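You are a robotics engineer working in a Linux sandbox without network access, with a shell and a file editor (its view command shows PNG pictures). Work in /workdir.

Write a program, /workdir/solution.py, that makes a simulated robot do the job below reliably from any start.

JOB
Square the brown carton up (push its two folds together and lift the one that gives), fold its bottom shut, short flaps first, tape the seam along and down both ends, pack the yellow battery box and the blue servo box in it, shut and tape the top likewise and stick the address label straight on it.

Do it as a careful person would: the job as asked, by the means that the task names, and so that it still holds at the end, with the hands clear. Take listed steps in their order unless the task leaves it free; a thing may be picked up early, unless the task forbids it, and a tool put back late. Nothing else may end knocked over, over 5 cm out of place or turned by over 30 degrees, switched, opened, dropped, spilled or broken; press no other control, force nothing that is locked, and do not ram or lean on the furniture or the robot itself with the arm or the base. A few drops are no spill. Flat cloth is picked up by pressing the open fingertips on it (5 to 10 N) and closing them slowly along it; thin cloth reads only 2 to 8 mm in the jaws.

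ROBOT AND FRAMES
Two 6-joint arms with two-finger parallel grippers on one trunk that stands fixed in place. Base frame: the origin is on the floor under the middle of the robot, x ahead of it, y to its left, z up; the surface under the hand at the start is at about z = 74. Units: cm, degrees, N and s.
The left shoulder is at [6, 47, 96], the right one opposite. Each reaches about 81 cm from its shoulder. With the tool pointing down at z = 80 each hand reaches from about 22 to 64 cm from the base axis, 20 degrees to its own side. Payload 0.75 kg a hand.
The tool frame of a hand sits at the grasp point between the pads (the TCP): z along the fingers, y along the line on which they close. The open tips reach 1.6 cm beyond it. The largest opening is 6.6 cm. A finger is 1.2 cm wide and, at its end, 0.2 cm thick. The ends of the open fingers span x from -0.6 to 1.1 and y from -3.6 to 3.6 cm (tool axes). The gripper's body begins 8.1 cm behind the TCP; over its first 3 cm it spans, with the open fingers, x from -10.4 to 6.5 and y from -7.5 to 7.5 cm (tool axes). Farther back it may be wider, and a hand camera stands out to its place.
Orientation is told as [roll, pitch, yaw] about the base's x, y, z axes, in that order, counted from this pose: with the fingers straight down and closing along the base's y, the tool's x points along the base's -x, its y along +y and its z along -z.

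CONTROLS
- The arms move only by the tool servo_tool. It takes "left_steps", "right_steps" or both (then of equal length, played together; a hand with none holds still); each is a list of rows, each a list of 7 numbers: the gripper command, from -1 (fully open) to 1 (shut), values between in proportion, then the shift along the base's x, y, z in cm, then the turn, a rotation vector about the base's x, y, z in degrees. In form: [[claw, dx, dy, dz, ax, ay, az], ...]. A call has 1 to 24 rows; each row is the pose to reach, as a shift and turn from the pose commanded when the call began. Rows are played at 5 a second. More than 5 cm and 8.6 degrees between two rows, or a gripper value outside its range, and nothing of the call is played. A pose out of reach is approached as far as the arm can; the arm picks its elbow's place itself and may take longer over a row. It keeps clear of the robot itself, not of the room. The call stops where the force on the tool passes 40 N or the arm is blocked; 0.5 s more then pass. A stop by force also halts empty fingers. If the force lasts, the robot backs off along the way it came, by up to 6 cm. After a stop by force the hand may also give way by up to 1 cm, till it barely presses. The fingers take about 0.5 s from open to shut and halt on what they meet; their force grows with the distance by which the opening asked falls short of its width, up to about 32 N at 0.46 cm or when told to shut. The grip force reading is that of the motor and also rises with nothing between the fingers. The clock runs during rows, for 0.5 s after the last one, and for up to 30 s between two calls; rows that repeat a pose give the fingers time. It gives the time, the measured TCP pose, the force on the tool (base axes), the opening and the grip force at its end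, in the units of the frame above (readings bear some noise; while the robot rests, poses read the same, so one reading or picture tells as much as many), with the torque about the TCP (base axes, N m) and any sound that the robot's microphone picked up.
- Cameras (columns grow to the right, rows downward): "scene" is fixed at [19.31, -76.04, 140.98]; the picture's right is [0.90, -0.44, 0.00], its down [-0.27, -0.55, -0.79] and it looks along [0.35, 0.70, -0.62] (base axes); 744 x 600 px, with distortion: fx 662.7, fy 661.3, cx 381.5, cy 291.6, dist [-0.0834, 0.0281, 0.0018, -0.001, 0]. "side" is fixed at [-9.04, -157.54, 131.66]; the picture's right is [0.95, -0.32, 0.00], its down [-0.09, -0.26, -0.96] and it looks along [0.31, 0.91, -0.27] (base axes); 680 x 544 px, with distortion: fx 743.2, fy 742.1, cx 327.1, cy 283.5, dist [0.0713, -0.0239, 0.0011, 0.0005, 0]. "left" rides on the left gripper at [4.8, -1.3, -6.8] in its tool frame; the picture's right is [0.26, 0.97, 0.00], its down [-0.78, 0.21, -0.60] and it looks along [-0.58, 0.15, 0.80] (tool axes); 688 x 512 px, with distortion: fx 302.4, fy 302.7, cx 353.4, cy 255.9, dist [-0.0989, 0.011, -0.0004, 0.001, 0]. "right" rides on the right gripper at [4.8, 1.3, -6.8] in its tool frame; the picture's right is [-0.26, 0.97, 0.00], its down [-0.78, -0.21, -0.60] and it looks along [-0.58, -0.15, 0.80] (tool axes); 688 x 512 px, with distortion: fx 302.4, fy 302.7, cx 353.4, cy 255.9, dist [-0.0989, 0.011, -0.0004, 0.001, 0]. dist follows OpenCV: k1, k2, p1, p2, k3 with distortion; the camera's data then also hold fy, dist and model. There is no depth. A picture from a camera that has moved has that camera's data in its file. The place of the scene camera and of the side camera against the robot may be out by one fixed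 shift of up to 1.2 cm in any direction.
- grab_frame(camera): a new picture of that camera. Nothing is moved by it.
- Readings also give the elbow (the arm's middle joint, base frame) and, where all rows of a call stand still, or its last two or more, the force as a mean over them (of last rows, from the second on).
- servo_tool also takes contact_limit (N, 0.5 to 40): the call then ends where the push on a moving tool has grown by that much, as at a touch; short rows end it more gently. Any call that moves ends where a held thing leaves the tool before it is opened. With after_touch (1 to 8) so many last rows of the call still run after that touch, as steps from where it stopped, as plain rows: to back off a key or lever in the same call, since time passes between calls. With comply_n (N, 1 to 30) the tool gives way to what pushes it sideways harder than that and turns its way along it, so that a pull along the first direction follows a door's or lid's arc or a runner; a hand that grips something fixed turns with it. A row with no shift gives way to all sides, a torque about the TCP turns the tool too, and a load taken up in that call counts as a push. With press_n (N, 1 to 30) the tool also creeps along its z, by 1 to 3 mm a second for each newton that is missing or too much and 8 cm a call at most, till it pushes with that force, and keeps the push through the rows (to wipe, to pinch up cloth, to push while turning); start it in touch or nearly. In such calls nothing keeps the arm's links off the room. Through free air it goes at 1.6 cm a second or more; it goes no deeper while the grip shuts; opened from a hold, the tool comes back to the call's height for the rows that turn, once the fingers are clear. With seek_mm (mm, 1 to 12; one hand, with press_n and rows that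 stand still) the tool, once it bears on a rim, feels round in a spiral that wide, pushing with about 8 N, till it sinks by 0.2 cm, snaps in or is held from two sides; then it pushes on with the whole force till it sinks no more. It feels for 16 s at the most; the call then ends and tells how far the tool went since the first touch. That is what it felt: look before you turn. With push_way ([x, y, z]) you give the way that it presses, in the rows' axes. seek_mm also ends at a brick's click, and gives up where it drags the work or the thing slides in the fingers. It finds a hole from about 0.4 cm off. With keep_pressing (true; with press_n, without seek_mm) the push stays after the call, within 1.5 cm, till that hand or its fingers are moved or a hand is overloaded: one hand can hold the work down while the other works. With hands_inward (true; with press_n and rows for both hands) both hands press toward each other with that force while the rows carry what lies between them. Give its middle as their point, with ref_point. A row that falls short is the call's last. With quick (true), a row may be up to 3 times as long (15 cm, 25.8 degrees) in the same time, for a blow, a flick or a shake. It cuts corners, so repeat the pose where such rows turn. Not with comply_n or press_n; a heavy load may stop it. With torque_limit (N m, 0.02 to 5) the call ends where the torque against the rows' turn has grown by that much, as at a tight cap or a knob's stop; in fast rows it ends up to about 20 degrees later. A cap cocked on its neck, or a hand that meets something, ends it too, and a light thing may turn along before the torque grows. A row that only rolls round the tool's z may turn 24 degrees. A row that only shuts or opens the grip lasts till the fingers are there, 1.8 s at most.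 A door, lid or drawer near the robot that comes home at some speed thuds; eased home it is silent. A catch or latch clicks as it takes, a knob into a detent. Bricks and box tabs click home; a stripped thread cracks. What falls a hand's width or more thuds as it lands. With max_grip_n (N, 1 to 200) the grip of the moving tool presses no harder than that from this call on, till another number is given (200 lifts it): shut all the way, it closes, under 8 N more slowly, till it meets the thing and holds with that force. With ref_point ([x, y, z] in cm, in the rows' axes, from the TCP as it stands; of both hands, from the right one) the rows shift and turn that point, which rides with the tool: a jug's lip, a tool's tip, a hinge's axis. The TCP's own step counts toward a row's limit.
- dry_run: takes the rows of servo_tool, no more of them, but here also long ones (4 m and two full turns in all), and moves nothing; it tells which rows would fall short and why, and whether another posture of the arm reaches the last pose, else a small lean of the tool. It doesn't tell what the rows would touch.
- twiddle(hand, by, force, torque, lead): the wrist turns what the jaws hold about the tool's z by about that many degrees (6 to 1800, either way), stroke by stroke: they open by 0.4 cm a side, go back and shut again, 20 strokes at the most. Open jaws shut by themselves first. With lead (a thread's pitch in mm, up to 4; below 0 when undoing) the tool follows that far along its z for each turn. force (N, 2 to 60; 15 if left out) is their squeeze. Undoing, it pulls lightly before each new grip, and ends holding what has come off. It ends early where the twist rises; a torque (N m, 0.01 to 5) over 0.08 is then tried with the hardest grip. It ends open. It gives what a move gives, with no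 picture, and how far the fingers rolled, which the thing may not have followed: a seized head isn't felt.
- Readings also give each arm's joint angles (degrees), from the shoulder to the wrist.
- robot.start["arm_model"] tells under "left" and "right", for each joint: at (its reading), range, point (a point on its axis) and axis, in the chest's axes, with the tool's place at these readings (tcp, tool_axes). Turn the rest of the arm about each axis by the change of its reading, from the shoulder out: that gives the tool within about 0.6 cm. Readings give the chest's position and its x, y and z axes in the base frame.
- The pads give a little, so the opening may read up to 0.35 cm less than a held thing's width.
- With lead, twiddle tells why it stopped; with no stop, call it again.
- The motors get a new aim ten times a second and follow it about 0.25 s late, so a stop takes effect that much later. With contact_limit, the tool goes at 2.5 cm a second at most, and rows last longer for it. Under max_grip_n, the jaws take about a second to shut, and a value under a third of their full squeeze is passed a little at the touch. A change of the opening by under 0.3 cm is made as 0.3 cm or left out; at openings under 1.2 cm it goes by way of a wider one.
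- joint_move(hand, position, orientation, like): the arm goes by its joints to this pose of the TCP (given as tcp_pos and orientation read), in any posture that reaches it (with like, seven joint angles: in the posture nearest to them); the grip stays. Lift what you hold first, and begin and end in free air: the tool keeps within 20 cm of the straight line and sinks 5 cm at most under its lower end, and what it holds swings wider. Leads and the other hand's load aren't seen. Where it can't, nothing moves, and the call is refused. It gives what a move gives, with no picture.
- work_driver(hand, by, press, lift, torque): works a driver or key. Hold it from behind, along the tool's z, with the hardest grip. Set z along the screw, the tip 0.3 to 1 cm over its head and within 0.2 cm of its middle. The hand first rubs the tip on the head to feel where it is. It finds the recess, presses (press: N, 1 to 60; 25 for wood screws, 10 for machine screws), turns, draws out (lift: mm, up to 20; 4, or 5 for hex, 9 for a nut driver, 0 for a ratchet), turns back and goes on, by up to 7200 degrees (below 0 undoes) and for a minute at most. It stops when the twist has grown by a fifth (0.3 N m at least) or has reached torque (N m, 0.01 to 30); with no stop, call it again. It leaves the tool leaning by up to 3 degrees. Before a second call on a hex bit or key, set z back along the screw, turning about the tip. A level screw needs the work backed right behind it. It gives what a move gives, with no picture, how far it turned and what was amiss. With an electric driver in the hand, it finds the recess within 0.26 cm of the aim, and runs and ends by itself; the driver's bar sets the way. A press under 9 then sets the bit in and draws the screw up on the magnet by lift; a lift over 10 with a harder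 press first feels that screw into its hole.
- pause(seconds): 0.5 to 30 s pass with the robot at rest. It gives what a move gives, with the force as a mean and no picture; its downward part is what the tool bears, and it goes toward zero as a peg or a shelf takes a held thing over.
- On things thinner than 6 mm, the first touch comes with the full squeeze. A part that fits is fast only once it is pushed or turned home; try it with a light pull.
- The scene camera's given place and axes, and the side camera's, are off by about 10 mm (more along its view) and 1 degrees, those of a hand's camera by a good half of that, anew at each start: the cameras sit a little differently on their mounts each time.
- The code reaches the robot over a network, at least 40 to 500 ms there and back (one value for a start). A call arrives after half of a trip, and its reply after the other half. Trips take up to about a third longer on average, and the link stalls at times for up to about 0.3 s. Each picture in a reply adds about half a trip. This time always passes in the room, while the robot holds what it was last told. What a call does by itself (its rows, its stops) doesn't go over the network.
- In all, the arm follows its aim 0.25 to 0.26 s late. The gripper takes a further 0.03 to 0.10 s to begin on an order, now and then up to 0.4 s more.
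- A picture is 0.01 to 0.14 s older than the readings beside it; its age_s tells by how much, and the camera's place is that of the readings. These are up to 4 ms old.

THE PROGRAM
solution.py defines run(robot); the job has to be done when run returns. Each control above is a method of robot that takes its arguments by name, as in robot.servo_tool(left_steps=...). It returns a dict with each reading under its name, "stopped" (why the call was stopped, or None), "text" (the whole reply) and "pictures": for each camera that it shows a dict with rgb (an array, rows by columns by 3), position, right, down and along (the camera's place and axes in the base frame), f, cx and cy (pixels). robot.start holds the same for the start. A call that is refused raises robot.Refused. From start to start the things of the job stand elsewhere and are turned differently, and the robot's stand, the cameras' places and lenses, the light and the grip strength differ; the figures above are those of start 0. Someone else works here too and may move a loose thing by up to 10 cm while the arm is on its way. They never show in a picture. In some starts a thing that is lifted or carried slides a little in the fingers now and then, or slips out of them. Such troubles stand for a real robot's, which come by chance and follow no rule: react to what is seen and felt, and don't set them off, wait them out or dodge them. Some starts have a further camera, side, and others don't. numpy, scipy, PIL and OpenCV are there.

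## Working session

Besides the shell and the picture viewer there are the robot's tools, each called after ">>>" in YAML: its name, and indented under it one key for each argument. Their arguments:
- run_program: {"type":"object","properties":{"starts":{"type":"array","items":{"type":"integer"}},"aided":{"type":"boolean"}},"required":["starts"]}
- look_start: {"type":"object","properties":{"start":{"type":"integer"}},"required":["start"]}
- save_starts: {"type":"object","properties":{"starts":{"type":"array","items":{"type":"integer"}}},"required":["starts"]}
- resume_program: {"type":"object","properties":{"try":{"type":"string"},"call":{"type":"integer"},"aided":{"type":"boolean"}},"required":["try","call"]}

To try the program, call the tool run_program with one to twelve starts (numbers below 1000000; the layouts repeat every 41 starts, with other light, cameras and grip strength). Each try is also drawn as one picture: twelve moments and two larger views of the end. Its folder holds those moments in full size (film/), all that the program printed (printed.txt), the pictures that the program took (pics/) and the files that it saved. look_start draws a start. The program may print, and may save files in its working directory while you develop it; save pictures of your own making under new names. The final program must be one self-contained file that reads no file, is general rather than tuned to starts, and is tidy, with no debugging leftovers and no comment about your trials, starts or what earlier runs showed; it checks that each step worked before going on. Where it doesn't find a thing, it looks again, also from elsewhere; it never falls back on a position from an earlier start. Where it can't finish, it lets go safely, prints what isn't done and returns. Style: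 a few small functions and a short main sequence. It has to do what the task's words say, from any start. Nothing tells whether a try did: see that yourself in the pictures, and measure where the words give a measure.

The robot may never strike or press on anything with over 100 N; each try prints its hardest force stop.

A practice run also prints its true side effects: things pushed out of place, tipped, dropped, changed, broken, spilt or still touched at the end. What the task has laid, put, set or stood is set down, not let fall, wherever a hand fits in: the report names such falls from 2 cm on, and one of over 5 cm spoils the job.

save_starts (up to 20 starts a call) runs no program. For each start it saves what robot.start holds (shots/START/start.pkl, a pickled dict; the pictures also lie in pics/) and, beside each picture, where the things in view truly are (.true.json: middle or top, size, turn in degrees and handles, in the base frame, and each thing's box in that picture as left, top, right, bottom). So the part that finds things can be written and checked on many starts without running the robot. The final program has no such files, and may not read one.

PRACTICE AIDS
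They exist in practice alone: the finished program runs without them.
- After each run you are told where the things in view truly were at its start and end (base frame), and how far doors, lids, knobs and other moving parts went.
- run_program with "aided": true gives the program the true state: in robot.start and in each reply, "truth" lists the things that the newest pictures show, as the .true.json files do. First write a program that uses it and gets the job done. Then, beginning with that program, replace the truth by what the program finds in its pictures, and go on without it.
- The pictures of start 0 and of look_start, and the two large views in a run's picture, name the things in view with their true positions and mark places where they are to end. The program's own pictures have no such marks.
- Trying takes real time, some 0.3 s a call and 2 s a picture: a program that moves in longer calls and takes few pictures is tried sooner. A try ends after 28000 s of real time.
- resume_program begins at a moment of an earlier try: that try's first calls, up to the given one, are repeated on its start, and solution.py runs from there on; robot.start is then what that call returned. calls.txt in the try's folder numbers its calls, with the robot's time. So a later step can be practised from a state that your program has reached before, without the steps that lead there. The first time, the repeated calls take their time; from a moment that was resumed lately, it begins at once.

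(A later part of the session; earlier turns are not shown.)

```bash
cd /workdir; cat src/a_base.py
```

```text
"""Sets up a flat carton, tapes its bottom, packs two boxes, tapes its top and sticks the label on.

Lengths are in cm, angles in degrees. A hand's pose is the point between its fingertips and its tool axes.
"""
import itertools

import cv2
import numpy as np
from scipy import ndimage
from scipy.optimize import least_squares
from scipy.spatial.transform import Rotation

X, Y, UP = np.eye(3)
DOWN = np.diag([-1.0, 1.0, -1.0])       # tool axes with the fingers straight down
FLIP = np.diag([-1.0, -1.0, 1.0])       # half a roll of the hand
OPEN, SHUT = 6.6, 0.0                   # openings of the fingers
TABLE = 74.0
TIP = 1.6                               # from the TCP to the fingertips
FRICTION = np.array([0.17, 0.38, 0.45, 0.15, 0.3, 0.15])    # by how much each joint trails its command, unloaded
SAG = np.array([0, 1.6, -0.2, 0, 0, 0])                     # and by how much it hangs below it
JOINT_MIN = np.array([-175, -104, 16, -175, -105, -175])
JOINT_MAX = np.array([175, 70, 178, 175, 126, 175])
FINGER = np.array([[-0.6, 0, 0], [1.1, 0, 0], [-0.6, 0.3, 0], [1.1, 0.3, 0],       # from its inner face
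                   [3.2, 0, -7], [-3.2, 0, -7], [3.2, 1.9, -7], [-3.2, 1.9, -7]])
PALM = np.array([[x, y, z] for x, half, z in ((1.5, 7.5, -9.7), (-1.5, 7.5, -9.7), (6.5, 2.5, -8.2), (-10.4, 2.1, -11),
                                              (-7, 2.1, -9.7), (0, 3, -21)) for y in (-half, 0, half)])


class Trouble(Exception):
    """A step did not work."""


# ---------------------------------------------------------------- geometry

def unit(v):
    v = np.asarray(v, float)
    return v / np.linalg.norm(v)


def spin(vector):
    """The rotation matrix of a rotation vector."""
    return cv2.Rodrigues(np.radians(np.asarray(vector, float)))[0]


def turn(axis, angle):
    return spin(unit(axis) * angle)


def rotvec(R):
    return np.degrees(Rotation.from_matrix(R).as_rotvec())


def wrap(angle, period=360):
    return (angle + period / 2) % period - period / 2


def heading(angle):
    return turn(UP, angle) @ X


def bearing(v):
    return np.degrees(np.arctan2(v[1], v[0]))


def point(xy, z):
    return np.array([xy[0], xy[1], z], float)


def tool(z, y):
    """Tool axes with the fingers along z, closing along y."""
    z = unit(z)
    y = unit(np.asarray(y, float) - z * np.dot(y, z))
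    return np.column_stack([np.cross(y, z), y, z])


def slant(way, dip):
    """Tool axes with the fingers pointing that way and dipped below the level, the camera underneath."""
    return tool(cos(dip) * unit(way) - sin(dip) * UP, np.cross(UP, way))


def hand_points(p, R, opening=OPEN):
    """Points on the outside of a hand."""
    finger = np.concatenate([a + np.linspace(0, 1, 6)[:, None] * (b - a)
                             for a, b in zip(FINGER[[1, 0, 3, 2]], FINGER[4:])]) + opening / 2 * Y
    return p + np.concatenate([finger, finger * [1, -1, 1], PALM]) @ R.T


def extent(R, opening, way):
    """How far the fingertips stand out that way from the point between them."""
    tips = FINGER[:4] + opening / 2 * Y
    return (np.concatenate([tips, tips * [1, -1, 1]]) @ R.T @ way).max()


def cos(angle):
    return np.cos(np.radians(angle))


def sin(angle):
    return np.sin(np.radians(angle))


class Frame:
    """A place on the table, with the axes u (its heading) and v (to the left of that)."""

    def __init__(self, pose):
        self.pose = np.array(pose, float)
        self.u, self.v = heading(pose[2]), heading(pose[2] + 90)

    def at(self, u, v, height):
        return point(self.pose, TABLE + height) + u * self.u + v * self.v

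    def local(self, points):
        return (points - self.at(0, 0, 0)) @ np.column_stack([self.u, self.v, UP])


# ---------------------------------------------------------------- the arms

class Arm:
    """One arm: its kinematics, where it truly is (p, R), and where it was last sent (aim, aim_R)."""

    def __init__(self, side):
        self.side = side
        self.mirror = np.array([1, 1, 1, 1, 1, 1] if side == 'right' else [-1, 1, 1, -1, 1, -1])
        self.shoulder = np.array([6, -47 * self.mirror[0], 96.0])
        self.offset = np.zeros(6)       # true joint angles less the readings
        self.mount = np.zeros(6)        # shift and turn of the hand camera on its mount
        self.grip = OPEN

    def forward(self, q):
        a = q * self.mirror
        upper = spin(a[0] * UP) @ spin(a[1] * Y)
        fore = upper @ spin(a[2] * Y)
        R = fore @ spin(a[3] * UP) @ spin(a[4] * Y) @ spin(a[5] * UP)
        return self.shoulder + upper @ [5.95, 0, 30] + 30 * fore[:, 2] + (20 + TIP) * R[:, 2], R

    def joints(self, p, R, near=None):
        """The joint angles for a pose, or None beyond reach."""
        w = p - (20 + TIP) * R[:, 2] - self.shoulder
        waist, r, upper = bearing(w), np.hypot(w[0], w[1]), np.hypot(5.95, 30)
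        c = (w @ w - upper ** 2 - 900) / (60 * upper)
        if abs(c) > 1:
            return None
        bend, crank = np.arccos(c), np.arctan2(5.95, 30)
        lift = np.degrees(np.arctan2(r, w[2]) - np.arctan2(30 * np.sin(bend), upper + 30 * np.cos(bend)) - crank)
        elbow = np.degrees(bend + crank)
        M = (spin(waist * UP) @ spin((lift + elbow) * Y)).T @ R
        pitch = np.degrees(np.arccos(np.clip(M[2, 2], -1, 1)))
        q = np.array([waist, lift, elbow, bearing(M[:, 2]), pitch, bearing(M[2] * [-1, 1, 1])])
        both = [wrap(q) * self.mirror, wrap(q + [0, 0, 0, 180, -2 * pitch, 180]) * self.mirror]
        return both[0] if near is None else min(both, key=lambda s: np.abs(s - near).sum())

    def slack(self, p, R):
        """How far the nearest joint is from its end at this pose; below 0 it is out of reach."""
        q = self.joints(p, R)
        return -99.0 if q is None else min(np.min(q - JOINT_MIN), np.min(JOINT_MAX - q))

    def easier(self, p, R):
        """These tool axes or the same rolled half a turn, whichever twists the wrist less."""
        return min(R, R @ FLIP, key=lambda axes: 999 if self.slack(p, axes) < -90 else abs(self.joints(p, axes)[5]))

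    def arc(self, start, end, n):
        """Poses at which each joint turns evenly, with the arm raised where the hand would swing low."""
        t = np.linspace(0, 1, n + 1)[:, None]
        for rise in range(0, 25, 3):
            poses = [self.forward(q) for q in start + t * (end - start) - rise * np.sin(np.pi * t) * np.eye(6)[1]]
            lowest = np.array([hand_points(p, R)[:, 2].min() for p, R in poses])
            if lowest.min() > min(lowest[0], lowest[-1], 100) - 0.7:
                break
        return poses[1:]

    def true_pose(self, q, p, R, offset):
        """Where a pose that is read at these joint angles truly is."""
        (p0, R0), (p1, R1) = self.forward(q), self.forward(q + offset)
        return p + p1 - p0, R1 @ R0.T @ R

    def read(self, reply):
        r = {k[len(self.side) + 1:]: v for k, v in reply.items() if k.startswith(self.side + '_')}
        R = Rotation.from_euler('xyz', r['orientation'], degrees=True).as_matrix() @ DOWN
        self.q = np.delete(np.array(r['joint angles'], float), 2)
        self.reading = (self.q, np.array(r['tcp_pos']) + TIP * R[:, 2], R)
        self.p, self.R = self.true_pose(*self.reading, self.offset)
        self.force = np.array(r.get('mean force', r['force']), float)
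        self.width = r['width']

    def rest(self):
        """After a stop, aim and command are where the hand is."""
        self.aim, self.aim_R = self.p, self.R
        self.told, self.told_R = self.reading[1:]
        self.last, self.lead = self.q + self.offset, np.zeros(6)

    def trim(self):
        """In free air, the next move makes up for what the hand misses its aim by."""
        self.told = self.told + self.p - self.aim
        self.told_R = self.R @ self.aim_R.T @ self.told_R
        self.last = self.q + self.offset

    def commands(self, path, lead):
        """What to tell the arm for a path: less the joints' offsets and sag, and ahead by what friction holds back."""
        out = []
        for p, R, grip in path:
            q = self.joints(p, R, self.last)
            if q is None:
                raise Trouble(f'the {self.side} hand cannot reach {np.round(p)}')
            if lead:
                band = FRICTION + 0.52 * (sin(q[1] + 11) + sin(q[1] + q[2])) * np.eye(6)[1]
                self.lead = np.clip(self.lead + 8 * band * (q - self.last), -band, band)
            out.append((*self.forward(q - self.offset - SAG + self.lead), grip))
            self.last = q
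        return out

    def rows(self, commands):
        """Rows for servo_tool, counted from what the arm was last told."""
        tcp, R0 = self.told - TIP * self.told_R[:, 2], self.told_R
        self.told, self.told_R = commands[-1][:2]
        return [[float(v) for v in (1 - 2 * grip / OPEN, *(p - TIP * R[:, 2] - tcp), *rotvec(R @ R0.T))]
                for p, R, grip in commands]


def interpolate(starts, goals, step, sweep):
    """For each arm, evenly spaced poses from its start through its goals; the arms pass their goals together."""
    paths, now = {arm: [] for arm in goals}, starts
    for k in range(max(map(len, goals.values()))):
        to = {}
        for arm, stops in goals.items():
            stop = tuple(stops[min(k, len(stops) - 1)]) + (None,) * 3
            to[arm] = [old if new is None else new for old, new in zip(now[arm], stop)]
        turns = {arm: rotvec(to[arm][1] @ now[arm][1].T) for arm in goals}
        need = max(max(np.linalg.norm(to[arm][0] - now[arm][0]) / step, np.linalg.norm(turns[arm]) / sweep)
                   for arm in goals)
        for t in np.linspace(0, 1, max(1, int(np.ceil(need - 1e-6))) + 1)[1:]:
            for arm in goals:
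                (p, R, _), (p1, _, grip) = now[arm], to[arm]
                paths[arm].append((p + t * (p1 - p), spin(t * turns[arm]) @ R, grip))
        now = to
    return paths


class Bot:
    """Moves both arms, in true coordinates."""

    def __init__(self, robot):
        self.robot = robot
        self.places = {}        # where things were last seen
        self.L, self.R = self.arms = Arm('left'), Arm('right')
        self.note(robot.start)
        for arm in self.arms:
            arm.rest()

    def note(self, reply):
        self.reply = reply
        for arm in self.arms:
            arm.read(reply)

    def pause(self, seconds=0.5):
        self.note(self.robot.pause(seconds=seconds))

    def play(self, paths, free=False, lead=True, **options):
        """Plays a path for each arm. Gives the reason of a stop, or None."""
        feels = 'press_n' in options
        commands = {arm: arm.commands(path, lead and not feels) for arm, path in paths.items()}
        commands = interpolate({arm: (arm.told, arm.told_R, arm.grip) for arm in paths}, commands, 4.5, 8)
        for arm, path in paths.items():
            arm.aim, arm.aim_R, arm.grip = path[-1]
        for i in range(0, max(map(len, commands.values())), 24):
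            rows = {arm.side + '_steps': arm.rows(c[i:i + 24]) for arm, c in commands.items()}
            self.note(self.robot.servo_tool(**rows, **options))
            why = self.reply['stopped'] or ('out of reach' if 'out of reach' in self.reply['text'] else None)
            if why or feels:
                for arm in paths:
                    arm.rest()
            if why:
                return why
        if free:
            for arm in paths:
                arm.trim()
        return None

    def go(self, goals, step=2.5, sweep=5.5, **options):
        """Straight moves through goals = {arm: [(p, R, grip), ...]}; what is None or left out stays."""
        starts = {arm: (arm.aim, arm.aim_R, arm.grip) for arm in goals}
        return self.play(interpolate(starts, goals, step, sweep), **options)

    def move(self, arm, p=None, R=None, grip=None, **options):
        return self.go({arm: [(p, R, grip)]}, **options)

    def check(self, why):
        if why:
            raise Trouble(f'a move was cut short ({why})')

    def travel(self, goals):
        """A move through free air to goals = {arm: (p, R, grip)}."""
        ends = {arm: (arm.q + arm.offset, arm.joints(p, R)) for arm, (p, R, _) in goals.items()}
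        if any(q is None for _, q in ends.values()):
            raise Trouble('a pose is out of reach')
        n = int(max(np.abs(q1 - q0) @ [1.5, 1.5, 1.2, 0.7, 0.7, 0.7] for q0, q1 in ends.values()) / 6) + 3
        self.check(self.play({arm: [(p, R, goals[arm][2]) for p, R in arm.arc(*ends[arm], n)] for arm in goals},
                             free=True))

    def reach(self, goals, **options):
        """A straight move through free air that ends exactly at its goals."""
        self.check(self.go(goals, free=True, **options))
        for _ in range(2):
            off = [arm for arm in goals if np.linalg.norm(arm.aim - arm.p) > 0.2]
            if off:
                self.check(self.go({arm: [()] for arm in off}, free=True))

    def bear(self, arm, force, way=-UP, most=4.0):
        """The hand goes on along the way until it pushes with that force."""
        gone = 0
        while gone == 0 or force + arm.force @ way > 0.5:
            step = np.clip((force + arm.force @ way) / 20, 0.25, 0.7)
            gone += step
            if gone > most:
                raise Trouble('the hand meets nothing to press on')
            self.check(self.move(arm, arm.aim + step * way, step=0.5))

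    def feel(self, arm, p):
        """The hand comes down on what it should touch at p, and lifts off. Gives how much higher that was."""
        self.reach({arm: [(p + 1.5 * UP,)]})
        self.check(self.move(arm, p - 0.6 * UP, step=0.5))
        higher = (arm.p - p) * UP
        self.reach({arm: [(p + higher + 0.9 * UP,)]}, step=0.7)
        print('   felt', arm.side, higher[2].round(2))  #DEV
        return higher

    def grip(self, arm, opening, force=200):
        """Moves only the fingers; what slides between them on the way does not end that. Gives their opening."""
        for _ in range(4):
            why = self.play({arm: [(arm.aim, arm.aim_R, opening)] * 6}, max_grip_n=force)
            if 'held thing' not in (why or ''):
                break
        self.check(why)
        return arm.width
```

```bash
cd /workdir; cat src/g_flaps.py; cat src/z_dev.py
```

```text
# ---------------------------------------------------------------- the standing carton and its flaps

ON_FLAPS, UPRIGHT = HEIGHT + FLAP, HEIGHT + CARD        # how high its rim stands
RIGHT, FAR, LEFT, NEAR = range(4)                       # its flaps
SHORT_WAY, LONG_WAY = -56, -20      # headings at which the hands reach the short flaps well, and the long ones


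def standing_carton(x, rim):
    """x: the carton's middle, its heading, the corner angle and the angles of the four upper flaps."""
    return placed(tube(x[:, 3], x[:, 4:], np.zeros(4) if rim == ON_FLAPS else None) + (rim - HEIGHT / 2) * UP, x)


class Carton(Frame):
    """The standing carton as it was seen."""

    def __init__(self, x, rim):
        super().__init__(x[:3])
        self.corner, self.flaps, self.rim = x[3], x[4:], rim

    def outward(self, flap):
        return heading(self.pose[2] - 90 + 180 * (flap // 2) + self.corner * (flap % 2))

    def on_flap(self, flap, angle, radius, along=0.0, gap=0.0):
        """A point on a flap's outer face, or off it by a gap, when the flap is folded in by that angle."""
        out, (size, height) = self.outward(flap), ((WIDTH, self.rim), (LENGTH, self.rim - CARD))[flap % 2]
        hinge = self.at(0, 0, height) + size / 2 * np.cross(self.outward((flap + 1) % 4), UP)
        return (hinge + along * np.cross(UP, out) + radius * (cos(angle) * UP - sin(angle) * out)
                + (CARD + gap) * (cos(angle) * out + sin(angle) * UP))

    def touching(self, flap, angle, radius, R, opening, along=0.0, gap=0.0):
        """The pose in which a hand's fingertips are at that point."""
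        inward = -cos(angle) * self.outward(flap) - sin(angle) * UP
        return self.on_flap(flap, angle, radius, along, gap + extent(R, opening, inward)), R, opening


def see_standing(bot, rim, flaps, doubt=(6, 6, 6, 6)):
    """Looks at the standing carton, whose flaps are expected near these angles."""
    guess = np.r_[bot.places['carton'], 90, flaps]
    make_way(bot, bot.R)
    views, frame = [], Frame(guess[:3])
    for reach, sights in ((1.5, [(-0.5, 0.5), (0.5, 0.6)]), (5, [(0, 1)])):
        views += look(bot, bot.R, frame.at(0, 0, rim), 29, *[a * frame.u + b * frame.v - UP for a, b in sights])
        x, score = fit(views, lambda x: standing_carton(x, rim), guess, (reach, reach, 3 * reach, 3, *doubt),
                       int(2000 * reach))
        print('   standing', x, round(score, 2))  #DEV
        tr(bot, 'seen')  #DEV
        if score > 0.6:
            bot.places['carton'] = x[:3]
            return Carton(x, rim)
    raise Trouble('the carton is not to be seen')


def work_place(bot, way):
    return np.array([37, -12, way])


def stand_up(bot, lying, corner, flap):
    """Takes the lying carton by its upper bottom flap and swings it onto its top flaps."""
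    def held(frame, v, height, dip, u=0.0):
        R = turn(frame.u, -dip) @ tool(frame.v, -UP)
        return frame.at(u, v, height) - 3 * R[:, 2], R

    def swung(tilt):
        t, ahead = min(tilt / 67, 1), -21.6 * cos(max(tilt, 67) + 42) - WIDTH / 2
        frame = Frame(lying.pose + t * (goal - lying.pose))
        return held(frame, t * ahead - (1 - t) * HEIGHT / 2,
                    21.6 * sin(tilt + 42) + np.interp(tilt, (0, 15, 50, 67), (0, 1.2, 1.2, 0.4)),
                    np.interp(tilt, (0, 45, 65, 90), (32, 92, 105, 90)), (1 - t) * middle)

    arm, goal, middle = bot.R, work_place(bot, SHORT_WAY), WIDTH * cos(corner)
    p, R = swung(0)
    edge = lying.at(middle, -HEIGHT / 2 - 5 * cos(flap), 14.4 - 5 * sin(flap))
    bot.travel({arm: (edge - 6 * R[:, 2] + 3 * UP, R, OPEN)})
    bot.reach({arm: [(edge - 4 * R[:, 2],)]})
    bot.check(bot.move(arm, p, step=1))
    pinch(bot, arm)
    peek(bot, f'pinched {arm.width} {arm.q}')  #DEV
    for tilts in ((5, 10, 15), (22, 30), (40, 50), (58, 67), (73, 79), (85, 90)):  #DEV
        bot.check(bot.go({arm: [swung(a) for a in tilts]}, step=1.2, sweep=4))
        peek(bot, f'tilt {tilts[-1]} {arm.q}')  #DEV
    bot.places['carton'] = goal
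    let_go(bot, arm, 4, height=101)


def astride(carton, flap, lean, tip=0.0):
    """Tool axes for fingers on both sides of a short flap, leaning outward, and by tip toward the camera."""
    out = carton.outward(flap)
    R = tool(-cos(lean) * UP - sin(lean) * out, out if flap == NEAR else -out)
    return turn(R[:, 1], -tip) @ R


def come_down(bot, goals, height=5):
    bot.travel({arm: (p + height * UP, R, grip) for arm, (p, R, grip) in goals.items()})
    bot.reach({arm: [goal] for arm, goal in goals.items()})


def pinch(bot, arm):
    if not 0.1 < bot.grip(arm, SHUT) < 0.6:
        raise Trouble('the flap is not in the fingers')


def pushing(carton, flap, angle, gap=0.0):
    """The pose in which the outer finger's pad is on a short flap at that angle."""
    R = astride(carton, flap, 22)
    return carton.on_flap(flap, angle, 4.2 - angle / 140, gap=gap) + (2.3 if flap == FAR else -2.3) * R[:, 1], R, 4.6


def crease(bot, arm, carton, flap):
    """Squeezes a folded short flap to its wall, so that it will stay down. The fingers stay astride the wall."""
    def over(inward, depth, opening):
        return carton.on_flap(flap, 0, -depth, gap=-CARD / 2 - inward) - 1.5 * R[:, 0], R, opening

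    R = astride(carton, flap, 6, 8)
    bot.check(bot.go({arm: [pushing(carton, flap, a) for a in (90, 60, 40)] + [(arm.aim + 6.5 * UP,)]}, step=1))
    bot.reach({arm: [over(0.5, -6.5, OPEN)]})
    peek(bot, 'over')  #DEV
    bot.check(bot.move(arm, *over(0.2, 3.2, OPEN), step=0.6))
    peek(bot, 'down')  #DEV
    bot.grip(arm, 0.8, 18)
    peek(bot, f'closed {arm.width}')  #DEV
    bot.check(bot.go({arm: [over(0.2, 3.2, 2.5), over(1.9, 2.4, 4.6)]}, step=0.6))
    peek(bot, 'astride')  #DEV


def fold_short_flaps(bot, carton):
    """The right hand holds one short flap and the walls square while the left folds the other; then they swap."""
    def shape(angle):
        return Carton(np.r_[carton.pose, np.interp(angle, (15, 40), (carton.corner, 90)), carton.flaps], carton.rim)

    def holding(angle, opening=SHUT):
        return shape(angle).on_flap(FAR, 0, 3.5, gap=-CARD / 2), astride(shape(angle), FAR, 0), opening

    (L, R), angles, square = bot.arms, range(0, 131, 10), shape(90)
    come_down(bot, {L: pushing(carton, NEAR, 0, 1.5), R: holding(0, OPEN)}, 6)
    pinch(bot, R)
    bot.check(bot.go({L: [pushing(shape(a), NEAR, a) for a in angles], R: [holding(a) for a in angles]}, step=0.5))
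    peek(bot, 'near')  #DEV
    crease(bot, L, square, NEAR)
    bot.check(bot.go({R: [holding(90, 4.6), pushing(square, FAR, 0, 1)]}, step=0.7))
    bot.check(bot.go({R: [pushing(square, FAR, a) for a in angles]}, step=0.5))
    peek(bot, 'far')  #DEV
    crease(bot, R, square, FAR)
    bot.check(bot.go({arm: [(arm.aim + 0.8 * square.outward(flap) + UP,), (arm.aim + 5 * UP + square.outward(flap),)]
                      for arm, flap in ((L, NEAR), (R, FAR))}, step=0.7))
    rise(bot, L, R, height=TABLE + carton.rim + FLAP + 2)
    peek(bot, 'off')  #DEV


def standup(bot):
    stand_up(bot, *see_lying(bot, [85]))


def shorts(bot):
    fold_short_flaps(bot, see_standing(bot, ON_FLAPS, (0, 0, -15, 0)))


def shorts2(bot):
    see_standing(bot, ON_FLAPS, (0, 90, -15, 90))

# ---------------------------------------------------------------- development helpers
import pickle, os, builtins, time, traceback, io
np.set_printoptions(precision=2, suppress=True, linewidth=200)
def print(*a, **k):
    with open('log.txt', 'a') as f: builtins.print(*a, file=f, **k)
TRUTH = {}
class Spy:
    def __init__(s, robot, calls=0):
        s.r, s.calls, s.start, s.Refused = robot, calls, robot.start, robot.Refused; s.see(robot.start); s.time = 0
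    def see(s, r):
        for t in r.get('truth') or []: TRUTH[t['name'].replace('brown carton ', '')] = dict(t, call=s.calls)
    def __getattr__(s, name):
        def f(**kw):
            s.calls += 1; r = getattr(s.r, name)(**kw); s.see(r); s.time = r.get('time_s', s.time)
            more = [l[:160] for l in r['text'].split('\n') if 'heard' in l or 'reach' in l or 'left the' in l or 'slid' in l]
            if r.get('stopped') or more: print(f'    ![{s.calls}]', (r.get('stopped') or '')[:90], *more)
            return r
        return f
def _plain(o, memo):
    """program objects as plain data"""
    if isinstance(o, Spy): return None
    if type(o).__name__ in ('Arm', 'Bot', 'View', 'Job', 'Carton', 'Thing', 'Frame'):
        if id(o) not in memo:
            memo[id(o)] = d = {'__c': type(o).__name__}
            d.update({k: _plain(v, memo) for k, v in o.__dict__.items() if k not in ('cache', 'reply')})
        return memo[id(o)]
    if isinstance(o, dict): return {k: _plain(v, memo) for k, v in o.items()}
    if isinstance(o, (list, tuple)): return type(o)(_plain(v, memo) for v in o)
    return o
def _alive(o, memo):
    if isinstance(o, dict) and '__c' in o:
        if id(o) not in memo:
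            memo[id(o)] = x = object.__new__(globals()[o['__c']])
            x.__dict__.update({k: _alive(v, memo) for k, v in o.items() if k != '__c'})
        return memo[id(o)]
    if isinstance(o, dict): return {k: _alive(v, memo) for k, v in o.items()}
    if isinstance(o, (list, tuple)): return type(o)(_alive(v, memo) for v in o)
    return o
def keep(tag, what):
    k = len([f for f in os.listdir('.') if f.endswith('.pk')])
    pickle.dump((_plain(what, {}), TRUTH), open(f'{k:02}_{tag}.pk', 'wb'))
def fetch(path):
    what, truth = pickle.load(open(path, 'rb')); return _alive(what, {}), truth
def shot(bot, tag, cams=('scene', 'side')):
    for c in cams:
        try: cv2.imwrite(f'{bot.robot.calls:03}_{tag}_{c}.png', bot.robot.grab_frame(camera=c)['pictures'][c]['rgb'][..., ::-1])
        except bot.robot.Refused: bot.robot.calls -= 0
def draw(v, faces, im=None):
    im = v.rgb[..., ::-1].copy() if im is None else im
    for f in faces:
        for a, b in zip(f, np.roll(f, -1, 0)):
            P = a + np.linspace(0, 1, max(2, int(np.linalg.norm(b - a) * 2)))[:, None] * (b - a)
            for u in v.project(P)[~hidden(v.p, P, faces)]: cv2.circle(im, tuple(np.round(u * 8).astype(int)), 6, (0, 160, 0), -1, cv2.LINE_AA, 3)
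    return im
def tpose(name, T=None):
    t = (T or TRUTH).get(name); return None if t is None else np.array([*t['centre'][:2], t['yaw']])
NAMES = {'carton': 'brown carton', 'gun': 'red tape gun', 'label': 'address label', 'yellow': 'yellow battery box', 'blue': 'blue servo box'}
GAUGE = [np.zeros(3)]
def mapped(p):
    g = GAUGE[0]; p = np.array(p, float); return point((turn(UP, g[2]) @ point(p, 0))[:2] + g[:2], p[2])
def gauge(bot):
    ns = [n for n in NAMES if bot.places[n] is not None and NAMES[n] in TRUTH]
    def res(g):
        GAUGE[0] = g; return np.concatenate([(mapped(TRUTH[NAMES[n]]['centre']) - bot.places[n])[:2] for n in ns])
    if ns:
        r = least_squares(res, np.zeros(3), loss='soft_l1', f_scale=0.3); GAUGE[0] = bot.gauge = r.x; print('gauge', r.x, ns, r.fun)
def versus(name, pose):
    t = TRUTH.get(NAMES[name])
    if t: print('   seen', name, pose, 'err', (pose - mapped(t['centre']))[:2], round(wrap(pose[2] - t['yaw'] - GAUGE[0][2], 180), 1), 'z', t['centre'][2])
def fm(v, n=1): return '(' + ' '.join(f'{x:.{n}f}' for x in v) + ')'
def tr(bot, tag=''):
    s = f'[{bot.robot.calls}] {tag}'; F = Frame(bot.places.get('carton', (0, 0, 0)))
    for a in bot.arms:
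        if a.p[2] < 99 and abs(a.p[1]) < 40: s += f' {a.side[0].upper()}{fm(F.local(a.p))} lag{fm(F.local(a.aim) - F.local(a.p))} F{fm(F.local(a.force) - F.local(0 * UP), 0)}'
    for n, t in sorted(TRUTH.items()):
        if 'now' in t and abs(t['now']) > 0.9 and n not in ('back wall', 'right wall'): s += f' {"".join(w[0] for w in n.split())}={t["now"]:.0f}'
    t = TRUTH.get('brown carton')
    if t: s += f' C{fm(mapped(t["centre"]))} {t["yaw"] + GAUGE[0][2]:.0f} t{t.get("tilt")}'
    print(s)
def glob_(p):
    import glob; return sorted(glob.glob(p))[-1]
def ck(bot, tag):
    bot.pause(); bot.calls = bot.robot.calls; keep(f'ck_{tag}_T{bot.robot.time:.1f}', bot); print('CKPT', tag, 'call', bot.calls, 'time', bot.robot.time)
def main(robot, *fs, after=None):
    if robot.start['time_s'] < 1: bot = Bot(Spy(robot))
    else:
        import glob
        c = [(abs(float(f.split('_T')[-1][:-3]) - robot.start['time_s']), f) for f in glob.glob('/workdir/runs/*/*_ck_*_T*.pk')]
        def miss(f): return sum(np.abs(a.q - np.delete(robot.start[a.side + '_joint angles'], 2)).sum() for a in fetch(f)[0].arms)
        path = min([f for d, f in sorted(c)[:6]], key=miss); print('from', path, robot.start['time_s'], miss(path))
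        bot, T = fetch(path); TRUTH.update(T); bot.robot = Spy(robot, bot.calls); GAUGE[0] = getattr(bot, 'gauge', np.zeros(3)); bot.reply = robot.start
        for a in bot.arms:
            if not hasattr(a, 'last'): a.last = a.q + a.offset
        tag = after or path.split('_ck_')[1].split('_T')[0]; names = [f.__name__ for f in fs]
        if tag in names: fs = fs[names.index(tag) + 1:]
    for f in fs:
        print('==', f.__name__); t0 = time.process_time()
        try: f(bot)
        except Exception as e:
            print('FAILED', repr(e)[:90], [l.split('line ')[-1] for l in traceback.format_exc().split('\n') if 'line ' in l][1:] if isinstance(e, Trouble) else traceback.format_exc()); tr(bot); shot(bot, 'fail', ('scene', 'side', 'left', 'right')); return False
        ck(bot, f.__name__)
    return True
def peek(bot, tag=''):
    """fresh truth"""
    bot.robot.grab_frame(camera='scene'); tr(bot, tag)
```

```bash
cd /workdir; cat src/b_sight.py src/c_fit.py
```

```text
# ---------------------------------------------------------------- the hand cameras

CAMERA = np.array([4.8, 1.3, -8.4])         # the right hand's, from the fingertips; the left one's is mirrored
SIGHT = np.array([-0.38, -0.12, 0.92])      # the way in which it sees past the fingers best
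ASIDE = {'left': [28, 42, 104], 'right': [30, -56, 102]}
SURVEY = {      # joint angles from which the cameras see the table with the wrists set very differently
    'left': [[7, -19, 140, 74, 40, 104], [9, 10, 93, 35, 96, -12], [40, 30, 74, 41, 89, 1],
             [32, 40, 48, 45, 94, 100], [59, 5, 93, -1, 56, 101], [47, 33, 54, -10, 79, -99],
             [70, 10, 110, -69, 42, -112]],
    'right': [[-35, -19, 136, 63, 68, 84], [-17, 10, 107, 55, 80, 95], [35, -10, 137, 79, 39, 18],
              [31, 29, 72, 31, 90, 14], [40, 31, 53, -17, 99, -110], [54, 30, 75, -52, 93, -121],
              [41, -29, 139, -56, 66, -53]]}


class View:
    """A picture from a hand camera: projects points and casts rays in the base frame."""

    def __init__(self, picture, arm):
        self.arm, self.reading, self.width = arm, arm.reading, arm.width
        self.rgb = np.ascontiguousarray(picture['rgb'])
        self.K = np.array([[picture['f'], 0, picture['cx']], [0, picture.get('fy', picture['f']), picture['cy']],
                           [0, 0, 1.0]])
        self.dist = np.array(picture.get('dist', np.zeros(5)), float)
        u, _, vt = np.linalg.svd(np.column_stack([picture['right'], picture['down'], picture['along']]))
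        _, p, R = arm.reading
        self.in_hand = R.T @ (picture['position'] - p), R.T @ u @ vt
        self.place()

    def place(self):
        """Puts the camera where the arm's calibration says it is."""
        p, R = self.hand = self.arm.true_pose(*self.reading, self.arm.offset)
        self.p = p + R @ (self.in_hand[0] + self.arm.mount[:3])
        self.R = R @ spin(self.arm.mount[3:]) @ self.in_hand[1]
        self.cache = {}

    def project(self, points):
        c = (points - self.p) @ self.R
        x, y = (np.clip(c[..., k] / np.maximum(c[..., 2], 1e-3), -1.7, 1.7) for k in (0, 1))
        k1, k2, p1, p2, k3 = self.dist
        r2 = np.minimum(x * x + y * y, 3.0)
        k = 1 + r2 * (k1 + r2 * (k2 + r2 * k3))
        bent = x * k + 2 * p1 * x * y + p2 * (r2 + 2 * x * x), y * k + p1 * (r2 + 2 * y * y) + 2 * p2 * x * y
        return np.stack(bent, -1) * self.K[[0, 1], [0, 1]] + self.K[:2, 2]

    def rays(self, pixels):
        """In the camera's axes."""
        flat = cv2.undistortPointsIter(np.reshape(pixels, (-1, 1, 2)).astype(float), self.K, self.dist, None, None,
                                       (cv2.TERM_CRITERIA_COUNT, 25, 0))[:, 0]
        return np.column_stack([flat, np.ones(len(flat))])

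    def sample(self, image, points):
        """The image's values where the points are seen; zero outside the picture."""
        pixels = self.project(points).astype(np.float32)
        rows = pixels.reshape(-1, pixels.shape[-2], 2)
        values = np.concatenate([cv2.remap(image, part, None, cv2.INTER_LINEAR)
                                 for part in np.array_split(rows, len(rows) // 30000 + 1)])
        return values.reshape(pixels.shape[:-1] + image.shape[2:])

    def clear(self):
        """A mask of the picture without its rim and the hand's own fingers."""
        if 'clear' not in self.cache:
            mask = np.ones(self.rgb.shape[:2], np.float32)
            for side in (-1, 1):
                outline = (FINGER + self.width / 2 * Y) * [1, side, 1]
                pixels = self.project(self.hand[0] + outline @ self.hand[1].T)
                pixels = np.concatenate([pixels, pixels[-4:] + [side * 150, 400], pixels[-4:] + [0, 400]])
                cv2.fillConvexPoly(mask, cv2.convexHull(pixels.astype(np.int32)), 0)
            self.cache['clear'] = cv2.erode(mask, np.ones((11, 11)), borderValue=0)
        return self.cache['clear']

    def sees(self, points):
        return self.sample(self.clear(), points) > 0.99

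    def edges(self, blur):
        if blur not in self.cache:
            self.cache[blur] = edge_field(self.rgb, self.clear(), blur)
        return self.cache[blur]


def grid(low, high, z, per_cm):
    """Level points in rows of y and columns of x."""
    x, y = np.meshgrid(*(np.arange(a, b, 1 / per_cm) for a, b in zip(low, high)))
    return np.stack([x, y, np.full_like(x, z)], -1)


def table_features(view):
    """Places, rays and descriptors of the features in a view, found as if seen from straight above."""
    low, per_cm = np.array([18, -60]), 11
    points = grid(low, [72, 32], TABLE, per_cm)
    steep = np.linalg.norm(points - view.p, axis=-1) < 1.8 * (view.p[2] - TABLE)
    mask = cv2.erode((view.sees(points) & steep).astype(np.uint8), np.ones((7, 7)))
    image = view.sample(view.rgb[..., 2] // 2 + view.rgb[..., 1] // 2, points)
    found, descriptors = cv2.SIFT_create(contrastThreshold=0.006).detectAndCompute(image, mask)
    best = np.argsort([-f.response for f in found])[:2500]
    places = np.array([point(low + np.array(found[k].pt) / per_cm - 0.25 / per_cm, TABLE) for k in best])
    return places, view.rays(view.project(places)), descriptors[best]


def matched_rays(views):
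    """For features that look alike in two views: the views' numbers, the rays, and whether they fit a plane."""
    features, out = [table_features(v) for v in views], []
    for (i, a), (j, b) in itertools.combinations(enumerate(features), 2):
        pairs = np.array([(m.queryIdx, m.trainIdx) for m, other in cv2.BFMatcher().knnMatch(a[2], b[2], k=2)
                          if m.distance < 0.85 * other.distance], int).reshape(-1, 2)
        pairs = pairs[np.linalg.norm(a[0][pairs[:, 0]] - b[0][pairs[:, 1]], axis=1) < 10]
        if len(pairs) >= 10:
            good = cv2.findHomography(a[0][pairs[:, 0], :2], b[0][pairs[:, 1], :2], cv2.RANSAC, 0.3)[1].ravel()
            out += [(i, j, a[1][m], b[1][n], bool(g) and good.sum() >= 12) for (m, n), g in zip(pairs, good)]
    return [np.array(column) for column in zip(*out)]


def calibrate(arms, views):
    """Finds the joints' offsets and the cameras' mounts at which all views agree. Gives what is left of the error."""
    first, second, first_ray, second_ray, use = matched_rays(views)
    spread = np.tile([1, 0.25, 0.25, 3, 3, 3, 0.7, 0.7, 0.9, 0.5, 0.5, 0.5], 2)

    def meeting(x):
        """How far each two rays miss each other, how high over the table they meet, and at what angle."""
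        for arm, part in zip(arms, x.reshape(2, 2, 6)):
            arm.offset, arm.mount = part
        for v in views:
            v.place()
        places, axes = np.array([v.p for v in views]), np.array([v.R for v in views])
        ways = [np.einsum('nij,nj->ni', axes[k], ray) for k, ray in ((first, first_ray), (second, second_ray))]
        slopes = [w[:, :2] / w[:, 2:] for w in ways]
        hits = [places[k, :2] + s * (TABLE - places[k, 2:]) for k, s in zip((first, second), slopes)]
        gap, parallax = hits[0] - hits[1], slopes[0] - slopes[1]
        angle = np.linalg.norm(parallax, axis=1)
        return ((gap[:, 0] * parallax[:, 1] - gap[:, 1] * parallax[:, 0]) / angle,
                -(gap * parallax).sum(1) / angle ** 2, angle)

    def errors(x, noise, use, level):
        miss, height, angle = meeting(x)
        e = np.concatenate([miss[use], (height * angle)[level]]) / noise
        return np.concatenate([np.sign(e) * np.sqrt(np.log1p(e * e)) * 0.5, x / spread])

    x, level = np.zeros(24), np.zeros_like(use)
    for noise in (1.0, 0.2, 0.1, 0.07, 0.07):
        x = least_squares(errors, x, args=(noise, use, level), x_scale=spread, max_nfev=10).x
        miss, height, angle = meeting(x)
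        if noise < 1:
            use = (np.abs(miss) < 0.3) & (height > -1.5) & (height < 12)
            heights = np.arange(-1.5, 1.5, 0.02)
            density = np.exp(-((height[use & (angle > 0.3), None] - heights) / 0.15) ** 2).sum(0)
            peaks = (density == ndimage.maximum_filter1d(density, 31)) & (density > 0.35 * density.max())
            level = use & (np.abs(height - heights[peaks][0]) < 0.2 + 0.05 / angle) & (angle > 0.2)
    print('CAL', use.sum(), level.sum(), np.bincount(np.r_[first[use], second[use]]), np.median(np.abs(miss[use])).round(3), heights[peaks], '\n', x.reshape(2, 12))  #DEV
    return np.median(np.abs(miss[use]))


def photo(bot, arm):
    return View(bot.robot.grab_frame(camera=arm.side)['pictures'][arm.side], arm)


def look(bot, arm, target, distance, *sights):
    """Pictures of the target from that distance, looking about along each sight. The hand starts high and empty."""
    views, mirror = [], np.array([1, arm.mirror[0], 1])
    for sight in sights or [-UP]:
        options = []
        for lean, roll in itertools.product((0, 0.2, 0.4, 0.7), range(0, 360, 20)):
            way = unit(unit(sight) + lean * heading(bearing(target - arm.shoulder)))
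            R = turn(way, roll) @ tool(way, Y) @ tool(SIGHT * mirror, Y).T
            p = target - distance * way - R @ (CAMERA * mirror)
            q, hand = arm.joints(p, R), hand_points(p, R)
            if arm.slack(p, R) > 6 and q[4] > 15 and abs(q[3]) < 100 and 20 < hand[:, 0].min() < hand[:, 0].max() < 60:
                options.append((np.abs(q - arm.q).sum() + 500 * lean, p, R))
        if options:
            _, p, R = min(options, key=lambda o: o[0])
            bot.travel({arm: (p, R, OPEN)})
            bot.pause()
            views.append(photo(bot, arm))
    if not views:
        raise Trouble('there is no place to look from')
    keep('look', views)  #DEV
    return views


def rise(bot, *arms, height=95):
    """The hands go straight up, drawing in where they have to."""
    goals = {}
    for arm in arms:
        p = point(arm.aim, max(arm.aim[2], height))
        while arm.slack(p, arm.aim_R) < -90:
            p = p - heading(bearing(p - arm.shoulder))
        goals[arm] = [(p,)]
    bot.check(bot.go(goals, free=True))


def stand_aside(bot, *arms):
    """The hands rise and go to the sides."""
    rise(bot, *arms)
    bot.travel({arm: (np.array(ASIDE[arm.side], float), DOWN, OPEN) for arm in arms})


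def survey(bot):
    """Looks over the table with both hands, and calibrates them on what they see."""
    views = []
    stand_aside(bot, *bot.arms)
    for arm in bot.arms:
        for q in SURVEY[arm.side]:
            bot.travel({arm: (*arm.forward(np.array(q, float)), OPEN)})
            bot.pause()
            views.append(photo(bot, arm))
        stand_aside(bot, arm)
    keep('survey', views)  #DEV
    if calibrate(bot.arms, views) > 0.1:
        raise Trouble('the hand cameras do not agree')
    for arm in bot.arms:
        arm.read(bot.reply)
        arm.rest()
    return views


# ---------------------------------------------------------------- fitting shapes to pictures

def edge_field(rgb, clear, blur):
    """Where a picture has edges and which way they run: the cosine and sine of twice their normal's angle."""
    image = cv2.GaussianBlur(np.log(rgb.astype(np.float32) + 15), (0, 0), 0.8)
    dy, dx = np.gradient(image, axis=(0, 1))
    energy = cv2.GaussianBlur((dx * dx + dy * dy).mean(2), (0, 0), 1.6) + 0.009 ** 2
    field = np.stack([(dx * dx - dy * dy).mean(2), (2 * dx * dy).mean(2)], -1) * (clear / energy)[..., None]
    return cv2.GaussianBlur(field, (0, 0), blur) * np.float32(np.sqrt(1 + blur ** 2 / 2))


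def hidden(eye, points, faces):
    """Which points the faces (parallelograms) hide from the eye."""
    a, b = faces[:, 1] - faces[:, 0], faces[:, 3] - faces[:, 0]
    frames = np.linalg.inv(np.stack([a, b, np.cross(a, b) / np.linalg.norm(np.cross(a, b), axis=1)[:, None]], -1))
    e = np.einsum('fij,fj->fi', frames, eye - faces[:, 0])
    p = np.einsum('fij,nfj->nfi', frames, points[:, None] - faces[:, 0])
    t = e[:, 2] / (e[:, 2] - p[..., 2] + 1e-9)
    hit = e[:, :2] + t[..., None] * (p[..., :2] - e[:, :2])
    return ((t > 0) & (t < 0.998) & (hit > 0).all(-1) & (hit < 1).all(-1)).any(1)


def agreement(views, shape, guess, spacing):
    """A function that tells how well the shape's edges lie on the views' edges, for many poses near the guess."""
    faces = shape(guess[None])[0]
    ends = np.roll(faces, -1, 1).reshape(-1, 3)
    counts = np.round(np.linalg.norm(ends - faces.reshape(-1, 3), axis=1) / spacing).astype(int)
    edge = np.repeat(np.arange(len(counts)), counts)
    part = np.concatenate([(np.arange(n) + 0.5) / max(n, 1) for n in counts])[:, None]

    def marks(x):
        faces = shape(x)
        a, b = (f.reshape(len(x), -1, 3)[:, edge] for f in (faces, np.roll(faces, -1, 2)))
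        return (a + part * (b - a)).astype(np.float32), (b - a).astype(np.float32)

    points = marks(guess[None])[0][0]
    shown = [v.sees(points) & ~hidden(v.p, points, faces) for v in views]

    def score(x, blur):
        points, ways = marks(x)
        total = np.zeros(len(x))
        for v, seen in zip(views, shown):
            if seen.any():
                here = v.project(points[:, seen])
                dx, dy = np.moveaxis(v.project(points[:, seen] + 0.02 * ways[:, seen]) - here, -1, 0)
                field = cv2.remap(v.edges(blur), here.astype(np.float32), None, cv2.INTER_LINEAR)
                total += ((field[..., 0] * (dy * dy - dx * dx) - field[..., 1] * 2 * dx * dy)
                          / (dx * dx + dy * dy + 1e-9)).sum(1)
        return total / max(np.sum(shown), 20)

    return score


def fit(views, shape, guess, spread, tries=1200, spacing=1.5):
    """The pose near the guess at which the shape fits the views best, and how well it fits."""
    random, guess, spread = np.random.default_rng(0), np.array(guess, float), np.array(spread, float)
    crowd = guess + spread * random.normal(size=(tries, len(guess)))
    for blur, rounds in ((5, 5), (2, 6), (0.6, 6)):
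        score = agreement(views, shape, crowd[:20].mean(0) if blur < 5 else guess, spacing)
        for _ in range(rounds):
            crowd = crowd[np.argsort(-score(crowd, blur))[:40]]
            a, b, c = crowd[random.integers(0, 40, (3, 200))]
            steps = spread * random.normal(size=a.shape) * (random.random(a.shape) < 0.4) * 0.1 * blur
            crowd = np.concatenate([crowd, a + 0.6 * (b - c) + steps * random.random((200, 1))])
    scores = score(crowd, 0.6)
    return crowd[scores.argmax()], scores.max()


def placed(faces, x):
    """Faces put on the table at the places and turns x[:, :3]."""
    c, s = (f(np.radians(x[:, 2]))[:, None, None] for f in (np.cos, np.sin))
    along, across, up = np.moveaxis(faces + np.zeros((len(x), 1, 1, 1)), -1, 0)
    return np.stack([x[:, 0, None, None] + c * along - s * across, x[:, 1, None, None] + s * along + c * across,
                     TABLE + up], -1)


def face(corner, a, b):
    corner, a, b = np.broadcast_arrays(corner, a, b)
    return np.stack([corner, corner + a, corner + a + b, corner + b], -2)


def block(size, middle=(0, 0), foot=0.0):
    """The top and the sides of a block."""
    a, b, c = np.diag(size)
    low = point(middle, foot) - (a + b) / 2
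    return np.array([face(low + c, a, b), face(low, a, c), face(low + b, a, c), face(low, b, c), face(low + a, b, c)])


def mosaic(views, images, points):
    """The views' images at the points, blended so that the steepest views count most."""
    weights = np.array([v.sees(points) * ((v.p[2] - points[..., 2]) / np.linalg.norm(points - v.p, axis=-1)) ** 4
                        for v in views])
    values = np.array([v.sample(image, points) for v, image in zip(views, images)])
    return np.einsum('vij,vij...->ij...', weights / (weights.sum(0) + 0.02), values)


class Plan:
    """The table from straight above, pieced together from views at one height; shapes are fitted to it roughly."""
    low, high, per_cm, p = np.array([16, -86]), np.array([76, 38]), 4, np.array([45, 0, 1e4])

    def __init__(self, views, height):
        self.views, self.points = views, grid(self.low, self.high, TABLE + height, self.per_cm)
        self.rgb = mosaic(views, [cv2.GaussianBlur(v.rgb, (0, 0), 1) for v in views], self.points)

    def project(self, points):
        return (points[..., :2] - self.low) * self.per_cm

    def sees(self, points):
        return np.ones(points.shape[:-1], bool)

    def edges(self, blur):
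        return edge_field(self.rgb, 1.0, blur).astype(np.float32)
```

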